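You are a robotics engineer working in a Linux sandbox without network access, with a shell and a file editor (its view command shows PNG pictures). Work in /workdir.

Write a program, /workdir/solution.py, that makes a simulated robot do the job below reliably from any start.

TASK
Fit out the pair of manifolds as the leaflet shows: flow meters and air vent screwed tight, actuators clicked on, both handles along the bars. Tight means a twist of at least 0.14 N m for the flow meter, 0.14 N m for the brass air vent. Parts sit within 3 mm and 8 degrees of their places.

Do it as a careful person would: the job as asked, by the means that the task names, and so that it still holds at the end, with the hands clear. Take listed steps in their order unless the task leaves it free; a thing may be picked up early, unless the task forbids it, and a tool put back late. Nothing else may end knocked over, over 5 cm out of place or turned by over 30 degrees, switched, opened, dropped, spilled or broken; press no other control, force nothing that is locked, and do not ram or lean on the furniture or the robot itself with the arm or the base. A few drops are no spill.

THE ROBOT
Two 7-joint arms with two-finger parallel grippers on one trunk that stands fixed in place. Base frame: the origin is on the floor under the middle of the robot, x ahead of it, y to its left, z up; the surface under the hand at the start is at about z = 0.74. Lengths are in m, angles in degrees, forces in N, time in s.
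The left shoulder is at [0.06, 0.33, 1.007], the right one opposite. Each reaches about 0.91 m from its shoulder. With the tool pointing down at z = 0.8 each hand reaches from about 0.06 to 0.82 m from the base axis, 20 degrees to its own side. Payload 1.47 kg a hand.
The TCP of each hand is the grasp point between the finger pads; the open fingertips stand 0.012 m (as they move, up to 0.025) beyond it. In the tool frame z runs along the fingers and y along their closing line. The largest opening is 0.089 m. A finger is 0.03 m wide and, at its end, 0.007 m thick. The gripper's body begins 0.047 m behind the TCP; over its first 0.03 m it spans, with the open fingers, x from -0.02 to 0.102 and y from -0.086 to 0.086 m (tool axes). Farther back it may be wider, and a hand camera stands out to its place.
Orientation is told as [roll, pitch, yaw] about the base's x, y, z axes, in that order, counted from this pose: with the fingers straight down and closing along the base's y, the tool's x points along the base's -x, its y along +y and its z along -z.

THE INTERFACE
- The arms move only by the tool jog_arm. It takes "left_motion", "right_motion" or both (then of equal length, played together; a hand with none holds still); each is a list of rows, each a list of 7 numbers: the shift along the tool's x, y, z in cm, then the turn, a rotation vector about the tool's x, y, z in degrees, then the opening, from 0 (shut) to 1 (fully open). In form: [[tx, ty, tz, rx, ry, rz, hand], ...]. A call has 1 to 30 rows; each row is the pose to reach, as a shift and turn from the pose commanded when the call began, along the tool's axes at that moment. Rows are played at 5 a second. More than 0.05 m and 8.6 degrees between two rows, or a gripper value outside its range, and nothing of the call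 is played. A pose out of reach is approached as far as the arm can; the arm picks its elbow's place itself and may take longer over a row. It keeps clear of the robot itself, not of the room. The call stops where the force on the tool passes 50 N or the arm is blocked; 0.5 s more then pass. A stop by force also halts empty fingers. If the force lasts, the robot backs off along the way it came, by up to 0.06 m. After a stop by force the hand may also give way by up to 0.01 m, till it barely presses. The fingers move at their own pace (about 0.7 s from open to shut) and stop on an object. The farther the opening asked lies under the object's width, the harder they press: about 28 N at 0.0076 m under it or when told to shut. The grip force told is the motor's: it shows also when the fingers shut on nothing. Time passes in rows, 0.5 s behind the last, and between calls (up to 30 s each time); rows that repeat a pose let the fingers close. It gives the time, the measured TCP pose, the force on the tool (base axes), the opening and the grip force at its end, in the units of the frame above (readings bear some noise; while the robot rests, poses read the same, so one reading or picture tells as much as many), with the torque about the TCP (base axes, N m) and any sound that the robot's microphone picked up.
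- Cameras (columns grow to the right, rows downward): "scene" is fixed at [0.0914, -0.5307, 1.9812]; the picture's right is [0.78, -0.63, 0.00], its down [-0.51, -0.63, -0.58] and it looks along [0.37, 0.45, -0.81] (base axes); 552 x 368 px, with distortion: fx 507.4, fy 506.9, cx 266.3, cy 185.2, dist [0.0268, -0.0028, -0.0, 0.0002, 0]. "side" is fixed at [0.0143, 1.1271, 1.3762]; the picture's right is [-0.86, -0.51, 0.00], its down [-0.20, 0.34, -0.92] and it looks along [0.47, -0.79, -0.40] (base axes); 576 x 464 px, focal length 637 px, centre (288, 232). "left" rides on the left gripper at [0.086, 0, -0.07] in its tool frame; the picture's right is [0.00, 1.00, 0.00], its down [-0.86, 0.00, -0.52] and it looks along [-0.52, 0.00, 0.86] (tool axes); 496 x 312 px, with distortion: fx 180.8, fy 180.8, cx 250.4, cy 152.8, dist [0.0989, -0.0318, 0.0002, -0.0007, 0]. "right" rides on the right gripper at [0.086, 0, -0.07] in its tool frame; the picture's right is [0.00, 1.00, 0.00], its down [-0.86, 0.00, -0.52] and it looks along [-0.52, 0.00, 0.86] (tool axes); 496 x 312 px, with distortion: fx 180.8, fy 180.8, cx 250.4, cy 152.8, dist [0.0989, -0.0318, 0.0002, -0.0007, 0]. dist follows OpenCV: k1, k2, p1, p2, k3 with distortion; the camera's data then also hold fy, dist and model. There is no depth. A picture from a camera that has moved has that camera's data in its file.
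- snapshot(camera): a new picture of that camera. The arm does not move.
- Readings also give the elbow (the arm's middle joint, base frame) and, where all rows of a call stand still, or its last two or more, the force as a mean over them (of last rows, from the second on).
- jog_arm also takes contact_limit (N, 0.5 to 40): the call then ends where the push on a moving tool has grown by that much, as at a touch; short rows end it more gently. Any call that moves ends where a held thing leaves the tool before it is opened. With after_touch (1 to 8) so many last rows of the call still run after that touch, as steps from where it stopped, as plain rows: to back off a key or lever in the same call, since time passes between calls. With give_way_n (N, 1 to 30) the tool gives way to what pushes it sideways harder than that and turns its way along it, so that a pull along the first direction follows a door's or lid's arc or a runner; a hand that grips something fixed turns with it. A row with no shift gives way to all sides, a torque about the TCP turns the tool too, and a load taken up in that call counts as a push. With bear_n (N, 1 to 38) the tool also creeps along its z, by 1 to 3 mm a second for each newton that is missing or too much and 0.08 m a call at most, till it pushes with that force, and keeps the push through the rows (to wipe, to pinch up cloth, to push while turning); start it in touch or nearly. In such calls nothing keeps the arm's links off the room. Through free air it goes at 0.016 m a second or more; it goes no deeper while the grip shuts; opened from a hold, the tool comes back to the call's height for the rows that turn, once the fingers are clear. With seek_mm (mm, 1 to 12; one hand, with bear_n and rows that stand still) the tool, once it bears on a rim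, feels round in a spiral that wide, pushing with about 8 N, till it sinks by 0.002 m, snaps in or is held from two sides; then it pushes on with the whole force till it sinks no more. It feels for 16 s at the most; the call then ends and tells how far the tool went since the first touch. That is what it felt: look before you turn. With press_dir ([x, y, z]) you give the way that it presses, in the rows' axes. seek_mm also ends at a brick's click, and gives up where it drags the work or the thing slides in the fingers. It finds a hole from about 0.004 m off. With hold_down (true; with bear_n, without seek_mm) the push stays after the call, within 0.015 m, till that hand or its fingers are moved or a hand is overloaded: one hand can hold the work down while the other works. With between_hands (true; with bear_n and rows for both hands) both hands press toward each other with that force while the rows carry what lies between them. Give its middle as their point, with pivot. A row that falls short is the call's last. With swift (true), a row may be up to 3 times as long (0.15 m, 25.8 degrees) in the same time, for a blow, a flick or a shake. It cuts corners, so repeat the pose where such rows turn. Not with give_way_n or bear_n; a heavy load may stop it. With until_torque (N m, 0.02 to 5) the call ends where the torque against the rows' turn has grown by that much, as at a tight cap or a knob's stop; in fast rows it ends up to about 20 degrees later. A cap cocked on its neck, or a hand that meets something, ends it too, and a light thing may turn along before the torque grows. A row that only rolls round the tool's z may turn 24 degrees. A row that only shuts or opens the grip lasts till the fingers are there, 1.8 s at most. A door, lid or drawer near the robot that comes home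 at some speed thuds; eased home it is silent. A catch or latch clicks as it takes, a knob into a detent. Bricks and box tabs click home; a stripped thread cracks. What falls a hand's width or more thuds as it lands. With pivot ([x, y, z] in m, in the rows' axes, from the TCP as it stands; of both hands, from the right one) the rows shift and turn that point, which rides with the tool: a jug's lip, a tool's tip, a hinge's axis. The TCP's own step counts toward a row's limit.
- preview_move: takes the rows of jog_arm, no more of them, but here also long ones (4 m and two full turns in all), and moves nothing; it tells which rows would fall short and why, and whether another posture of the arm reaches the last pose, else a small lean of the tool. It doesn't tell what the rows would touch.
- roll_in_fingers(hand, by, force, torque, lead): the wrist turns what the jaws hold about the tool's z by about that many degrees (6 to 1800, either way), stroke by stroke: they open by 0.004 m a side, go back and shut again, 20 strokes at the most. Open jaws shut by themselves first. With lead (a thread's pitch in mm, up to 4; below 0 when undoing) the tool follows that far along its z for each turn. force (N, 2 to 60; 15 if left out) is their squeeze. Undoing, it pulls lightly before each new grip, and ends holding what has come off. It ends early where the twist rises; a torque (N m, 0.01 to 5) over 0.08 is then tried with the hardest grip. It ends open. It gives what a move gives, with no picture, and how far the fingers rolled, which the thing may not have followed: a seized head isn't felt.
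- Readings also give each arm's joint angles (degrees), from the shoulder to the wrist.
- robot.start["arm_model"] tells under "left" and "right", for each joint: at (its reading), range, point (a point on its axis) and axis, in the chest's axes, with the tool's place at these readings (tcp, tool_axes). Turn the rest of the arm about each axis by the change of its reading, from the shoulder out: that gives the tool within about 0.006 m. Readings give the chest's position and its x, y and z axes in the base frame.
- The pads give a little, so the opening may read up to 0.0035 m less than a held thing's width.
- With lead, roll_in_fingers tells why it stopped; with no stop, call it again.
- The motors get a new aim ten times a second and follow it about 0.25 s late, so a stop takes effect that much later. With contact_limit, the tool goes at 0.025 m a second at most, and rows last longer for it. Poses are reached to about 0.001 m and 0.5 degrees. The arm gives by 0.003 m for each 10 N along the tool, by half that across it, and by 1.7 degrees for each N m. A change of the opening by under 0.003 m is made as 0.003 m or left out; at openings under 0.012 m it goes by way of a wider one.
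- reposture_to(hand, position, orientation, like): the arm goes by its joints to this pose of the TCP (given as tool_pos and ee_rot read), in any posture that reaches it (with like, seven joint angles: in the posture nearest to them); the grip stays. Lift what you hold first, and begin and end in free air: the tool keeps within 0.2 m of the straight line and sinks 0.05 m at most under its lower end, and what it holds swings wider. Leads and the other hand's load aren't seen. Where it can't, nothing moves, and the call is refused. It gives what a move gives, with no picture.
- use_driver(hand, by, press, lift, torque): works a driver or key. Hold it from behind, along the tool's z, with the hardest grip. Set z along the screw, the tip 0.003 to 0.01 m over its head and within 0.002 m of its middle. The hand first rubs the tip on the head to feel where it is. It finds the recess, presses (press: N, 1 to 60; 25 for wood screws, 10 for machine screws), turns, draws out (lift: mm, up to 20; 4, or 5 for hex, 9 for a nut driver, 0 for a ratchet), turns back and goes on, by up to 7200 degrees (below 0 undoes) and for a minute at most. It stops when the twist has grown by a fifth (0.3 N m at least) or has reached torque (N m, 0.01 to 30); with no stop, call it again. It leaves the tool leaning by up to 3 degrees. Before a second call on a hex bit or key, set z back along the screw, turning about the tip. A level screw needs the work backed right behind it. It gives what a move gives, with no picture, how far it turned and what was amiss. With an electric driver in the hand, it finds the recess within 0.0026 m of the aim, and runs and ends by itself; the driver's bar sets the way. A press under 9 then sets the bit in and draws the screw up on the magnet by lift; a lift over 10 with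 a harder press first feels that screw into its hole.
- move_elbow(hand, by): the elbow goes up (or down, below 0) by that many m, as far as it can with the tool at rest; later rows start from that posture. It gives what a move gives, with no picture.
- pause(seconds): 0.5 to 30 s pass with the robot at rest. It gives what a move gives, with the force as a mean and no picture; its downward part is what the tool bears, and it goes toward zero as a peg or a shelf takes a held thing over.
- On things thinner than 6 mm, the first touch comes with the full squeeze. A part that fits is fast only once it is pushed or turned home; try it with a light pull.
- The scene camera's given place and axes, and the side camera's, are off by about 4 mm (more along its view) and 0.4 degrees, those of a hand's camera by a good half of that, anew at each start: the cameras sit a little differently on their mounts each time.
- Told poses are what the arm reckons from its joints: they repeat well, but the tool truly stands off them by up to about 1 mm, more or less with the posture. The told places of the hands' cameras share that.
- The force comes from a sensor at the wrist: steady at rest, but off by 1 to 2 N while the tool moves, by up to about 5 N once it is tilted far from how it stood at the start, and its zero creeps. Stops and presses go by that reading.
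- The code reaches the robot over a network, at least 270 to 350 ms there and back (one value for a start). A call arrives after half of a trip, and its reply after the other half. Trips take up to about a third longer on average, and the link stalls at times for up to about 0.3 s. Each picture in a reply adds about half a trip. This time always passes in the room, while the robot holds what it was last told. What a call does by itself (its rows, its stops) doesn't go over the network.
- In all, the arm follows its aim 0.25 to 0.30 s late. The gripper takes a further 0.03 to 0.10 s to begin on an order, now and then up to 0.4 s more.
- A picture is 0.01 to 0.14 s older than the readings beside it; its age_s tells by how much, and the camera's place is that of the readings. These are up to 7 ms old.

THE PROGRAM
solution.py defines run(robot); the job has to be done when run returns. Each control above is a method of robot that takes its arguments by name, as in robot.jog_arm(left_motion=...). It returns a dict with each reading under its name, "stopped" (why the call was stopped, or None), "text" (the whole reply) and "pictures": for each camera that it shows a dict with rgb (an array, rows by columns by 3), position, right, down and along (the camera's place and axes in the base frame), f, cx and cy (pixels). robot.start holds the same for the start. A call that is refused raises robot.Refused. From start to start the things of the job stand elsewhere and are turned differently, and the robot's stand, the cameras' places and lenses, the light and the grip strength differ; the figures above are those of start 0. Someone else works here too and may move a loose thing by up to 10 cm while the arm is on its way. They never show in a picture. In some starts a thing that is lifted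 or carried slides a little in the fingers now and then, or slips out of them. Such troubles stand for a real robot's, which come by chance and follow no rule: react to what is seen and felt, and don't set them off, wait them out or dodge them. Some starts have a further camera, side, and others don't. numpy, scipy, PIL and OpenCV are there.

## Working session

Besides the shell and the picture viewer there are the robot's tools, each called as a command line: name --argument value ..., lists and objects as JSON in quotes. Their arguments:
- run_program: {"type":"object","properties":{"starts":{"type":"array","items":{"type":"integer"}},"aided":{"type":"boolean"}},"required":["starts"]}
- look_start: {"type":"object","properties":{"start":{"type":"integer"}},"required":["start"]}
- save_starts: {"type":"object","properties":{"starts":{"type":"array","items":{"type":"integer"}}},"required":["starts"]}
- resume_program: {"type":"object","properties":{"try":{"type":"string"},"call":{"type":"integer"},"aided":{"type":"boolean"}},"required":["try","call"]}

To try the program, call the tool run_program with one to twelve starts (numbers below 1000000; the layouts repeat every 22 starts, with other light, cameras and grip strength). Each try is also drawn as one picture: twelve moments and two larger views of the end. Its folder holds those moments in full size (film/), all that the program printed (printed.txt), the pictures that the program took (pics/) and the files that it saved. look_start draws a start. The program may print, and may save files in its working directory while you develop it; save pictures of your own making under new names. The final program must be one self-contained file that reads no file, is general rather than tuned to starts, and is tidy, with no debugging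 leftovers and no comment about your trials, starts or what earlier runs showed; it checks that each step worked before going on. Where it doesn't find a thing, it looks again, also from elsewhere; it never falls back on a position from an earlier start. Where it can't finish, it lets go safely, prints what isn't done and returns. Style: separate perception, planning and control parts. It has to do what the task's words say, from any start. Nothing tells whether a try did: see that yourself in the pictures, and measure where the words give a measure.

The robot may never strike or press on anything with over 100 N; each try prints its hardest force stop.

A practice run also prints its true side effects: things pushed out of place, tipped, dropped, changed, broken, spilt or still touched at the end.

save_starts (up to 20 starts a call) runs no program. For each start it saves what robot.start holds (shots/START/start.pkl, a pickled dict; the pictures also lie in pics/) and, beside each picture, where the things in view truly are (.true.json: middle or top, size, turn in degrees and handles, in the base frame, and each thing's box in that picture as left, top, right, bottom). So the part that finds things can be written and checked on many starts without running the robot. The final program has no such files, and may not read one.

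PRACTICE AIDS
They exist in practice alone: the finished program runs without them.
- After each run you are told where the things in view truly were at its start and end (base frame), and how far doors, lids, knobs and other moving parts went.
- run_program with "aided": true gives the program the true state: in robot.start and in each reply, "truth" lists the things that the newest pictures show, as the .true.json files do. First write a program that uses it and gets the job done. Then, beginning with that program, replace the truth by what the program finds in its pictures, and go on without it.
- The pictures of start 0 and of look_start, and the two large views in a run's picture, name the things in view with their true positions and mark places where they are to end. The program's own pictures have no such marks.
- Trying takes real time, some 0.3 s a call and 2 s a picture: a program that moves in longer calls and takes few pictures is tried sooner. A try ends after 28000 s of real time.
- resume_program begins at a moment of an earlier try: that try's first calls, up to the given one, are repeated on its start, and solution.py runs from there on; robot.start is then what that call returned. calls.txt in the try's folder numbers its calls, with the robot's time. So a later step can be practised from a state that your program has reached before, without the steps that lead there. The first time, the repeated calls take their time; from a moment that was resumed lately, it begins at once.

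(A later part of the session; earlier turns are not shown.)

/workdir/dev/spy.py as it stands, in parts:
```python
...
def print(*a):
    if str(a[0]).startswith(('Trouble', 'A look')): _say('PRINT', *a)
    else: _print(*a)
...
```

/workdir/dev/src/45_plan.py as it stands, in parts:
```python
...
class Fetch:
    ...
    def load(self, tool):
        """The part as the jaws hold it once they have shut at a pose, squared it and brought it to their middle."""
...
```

View /workdir/v/a.png

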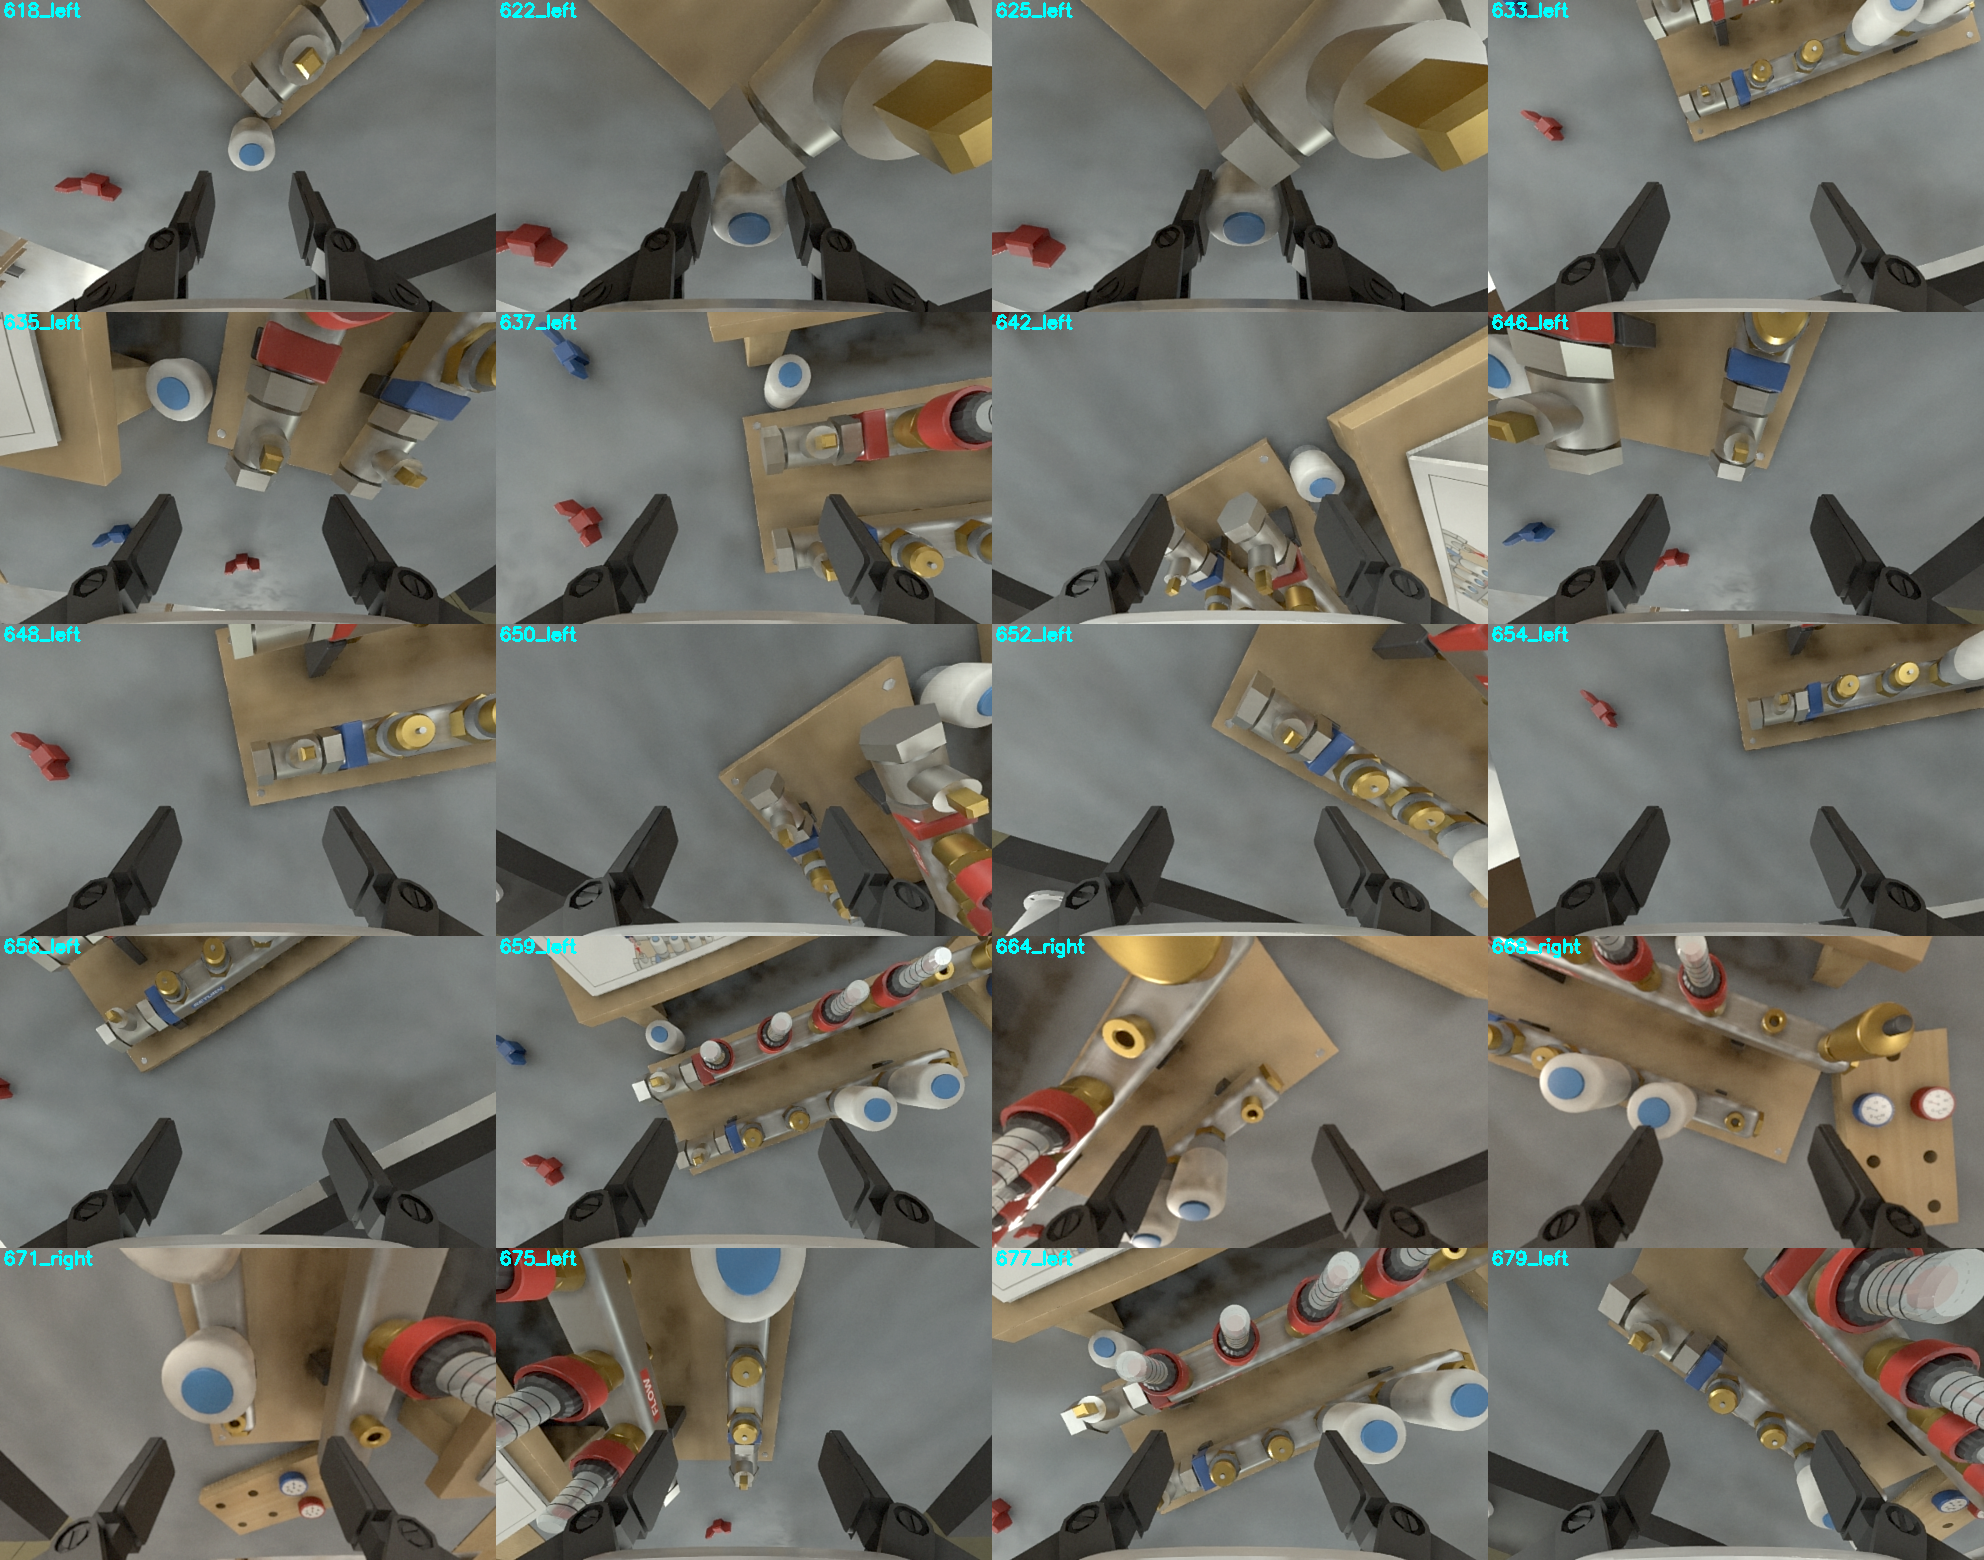

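View /workdir/v/b.png

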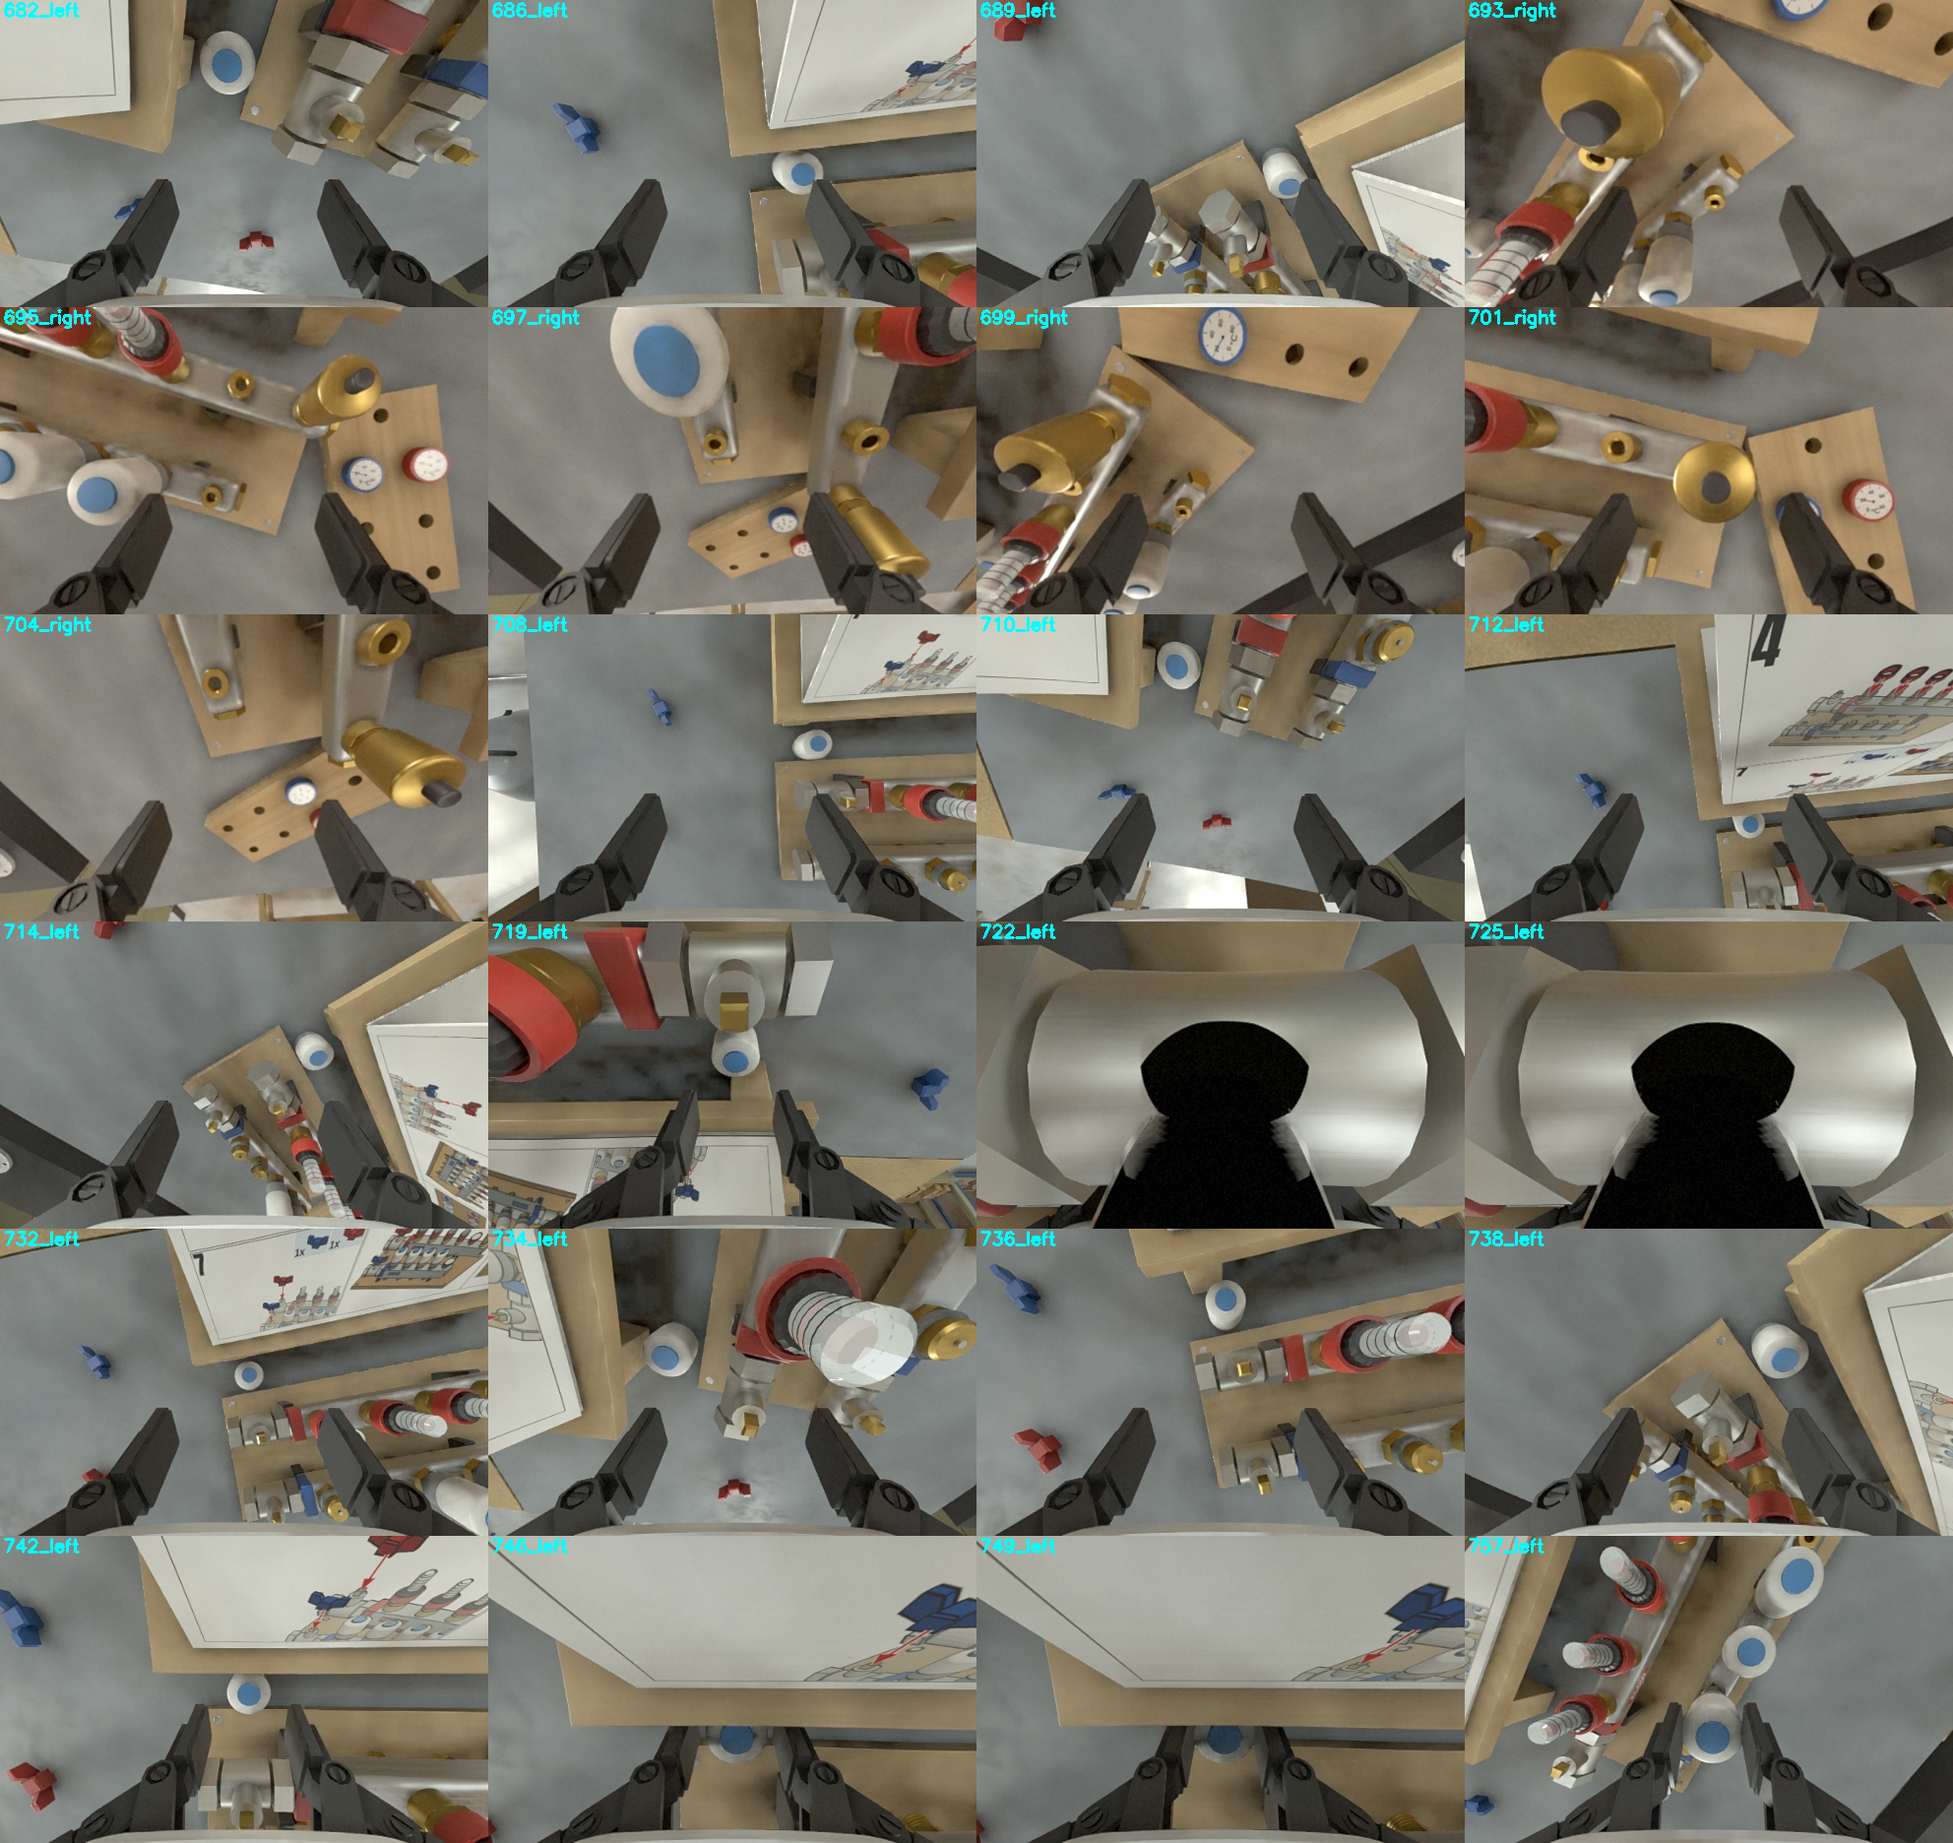

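View /workdir/v/c.png

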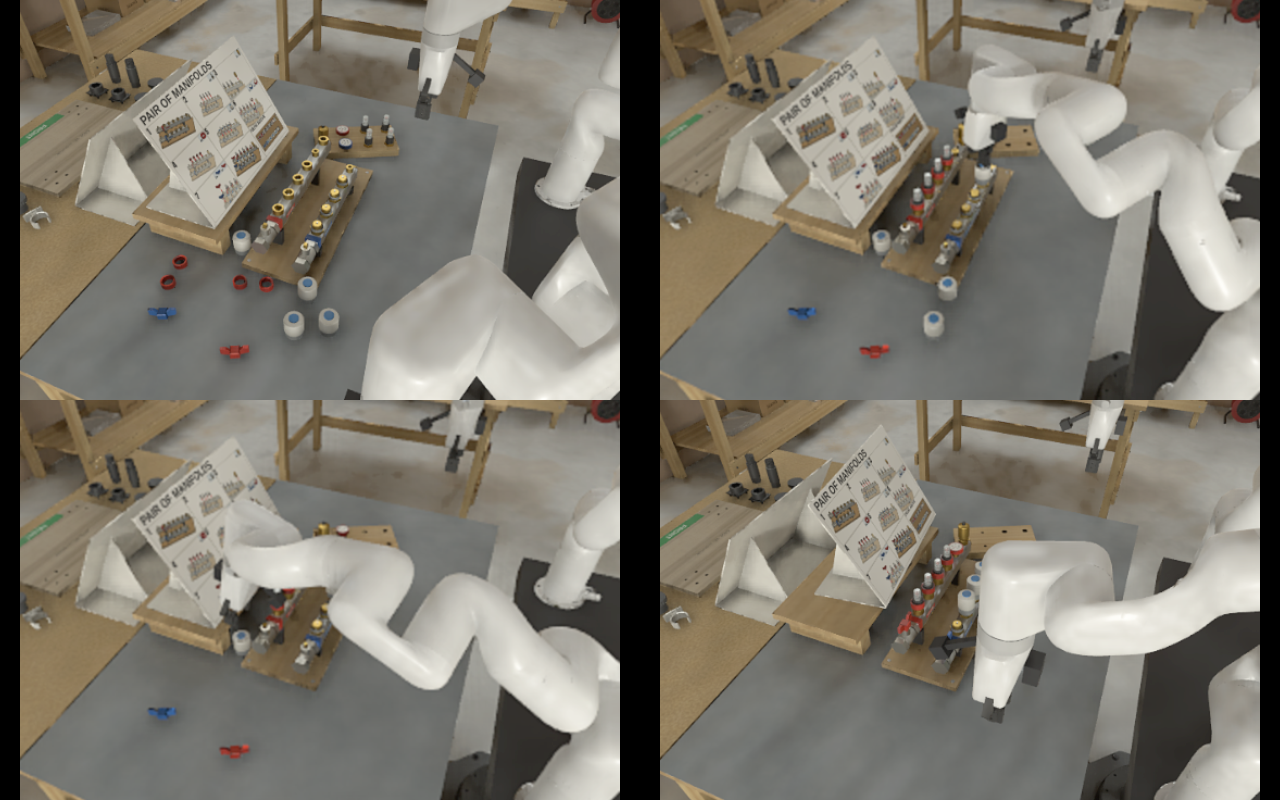

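```bash
cd /workdir && python - <<'E'
import cv2,numpy as np,glob,json
d='runs/035_start97/'
ims=[]
for n in '742_left 749_left 757_left 763_left 777_left 779_left 783_right 786_right 794_right 799_right 803_right 817_right 822_right 827_left 838_left 841_left 846_left 850_left 861_left 868_left'.split():
    im=cv2.imread(d+'pics/'+n+'.png'); im=(255*(im/255)**0.7).astype(np.uint8); cv2.putText(im,n,(3,16),0,0.6,(255,255,0),2); ims.append(im)
    j=json.load(open(d+'pics/'+n+'.json')); print(n,j['position'],j['along'],j['right'])
cv2.imwrite('v/a.png',np.vstack([np.hstack(ims[i:i+4]) for i in range(0,20,4)]))
# first and last frames of every unaided try
ims=[]
for f in sorted(glob.glob('runs/03[45]_start*')):
    fs=sorted(glob.glob(f+'/film/*.png'))
    for k in (0,-1):
        im=cv2.imread(fs[k])[10:290,20:340]; im=(255*(im/255)**0.8).astype(np.uint8); im=cv2.resize(im,None,fx=0.75,fy=0.75); cv2.putText(im,f.split('start')[1]+(' end' if k else ''),(3,16),0,0.6,(255,255,0),2); ims.append(im)
while len(ims)%8: ims.append(ims[0]*0)
cv2.imwrite('v/b.png',np.vstack([np.hstack(ims[i:i+8]) for i in range(0,len(ims),8)]))
E
```

```text
742_left [0.8191, 0.1845, 0.9557] [-0.1929, 0.0017, -0.9812] [0.0036, -1.0, -0.0024]
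749_left [0.8345, 0.1842, 0.9016] [-0.1927, 0.0014, -0.9813] [0.0035, -1.0, -0.0021]
757_left [0.6342, 0.0072, 1.0224] [-0.0957, 0.1638, -0.9819] [-0.8689, -0.4951, 0.0021]
763_left [0.6331, 0.0062, 1.0219] [-0.0959, 0.1694, -0.9808] [-0.8667, -0.4988, -0.0014]
777_left [0.8823, 0.2336, 1.0457] [0.1319, -0.1063, -0.9855] [-0.6239, -0.7815, 0.0009]
779_left [0.8346, 0.1911, 1.0587] [0.1601, 0.0606, -0.9853] [0.3637, -0.9316, 0.0018]
783_right [0.7404, -0.3308, 0.9273] [-0.4269, 0.2862, -0.8578] [-0.5543, -0.8323, -0.0019]
786_right [0.7396, -0.3316, 0.8624] [-0.4249, 0.2899, -0.8576] [-0.5615, -0.8274, -0.0015]
794_right [0.6476, -0.1989, 0.9578] [-0.2599, 0.4557, -0.8513] [-0.8678, -0.4969, -0.0011]
799_right [0.6468, -0.1989, 0.9583] [-0.2596, 0.4554, -0.8517] [-0.8677, -0.497, -0.0013]
803_right [0.7809, -0.3774, 0.9266] [-0.4861, 0.1839, -0.8544] [-0.3557, -0.9346, 0.0012]
817_right [0.765, -0.1848, 0.9822] [-0.3681, 0.3712, -0.8524] [-0.7103, -0.704, 0.0001]
822_right [0.7644, -0.1861, 0.9826] [-0.3685, 0.3709, -0.8524] [-0.7102, -0.704, 0.0006]
827_left [0.8804, 0.4319, 0.9656] [-0.0186, -0.0108, -0.9998] [0.387, -0.9221, 0.0028]
838_left [0.6048, 0.1482, 0.9944] [0.0067, 0.0221, -0.9998] [-1.0, 0.0062, -0.0066]
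841_left [0.6057, 0.1469, 0.9697] [-0.0005, 0.0182, -0.9998] [-1.0, 0.0058, 0.0006]
846_left [0.6027, 0.1465, 0.995] [0.0205, 0.0222, -0.9996] [-0.9998, -0.0045, -0.0206]
850_left [0.7332, 0.4769, 0.9281] [-0.4622, -0.2278, -0.857] [0.4443, -0.8959, -0.0015]
861_left [0.7064, 0.0996, 0.9812] [-0.0007, 0.5153, -0.857] [-1.0, 0.0007, 0.0012]
868_left [0.7053, 0.1006, 0.9818] [0.0028, 0.5138, -0.8578] [-1.0, 0.0016, -0.0023]
```

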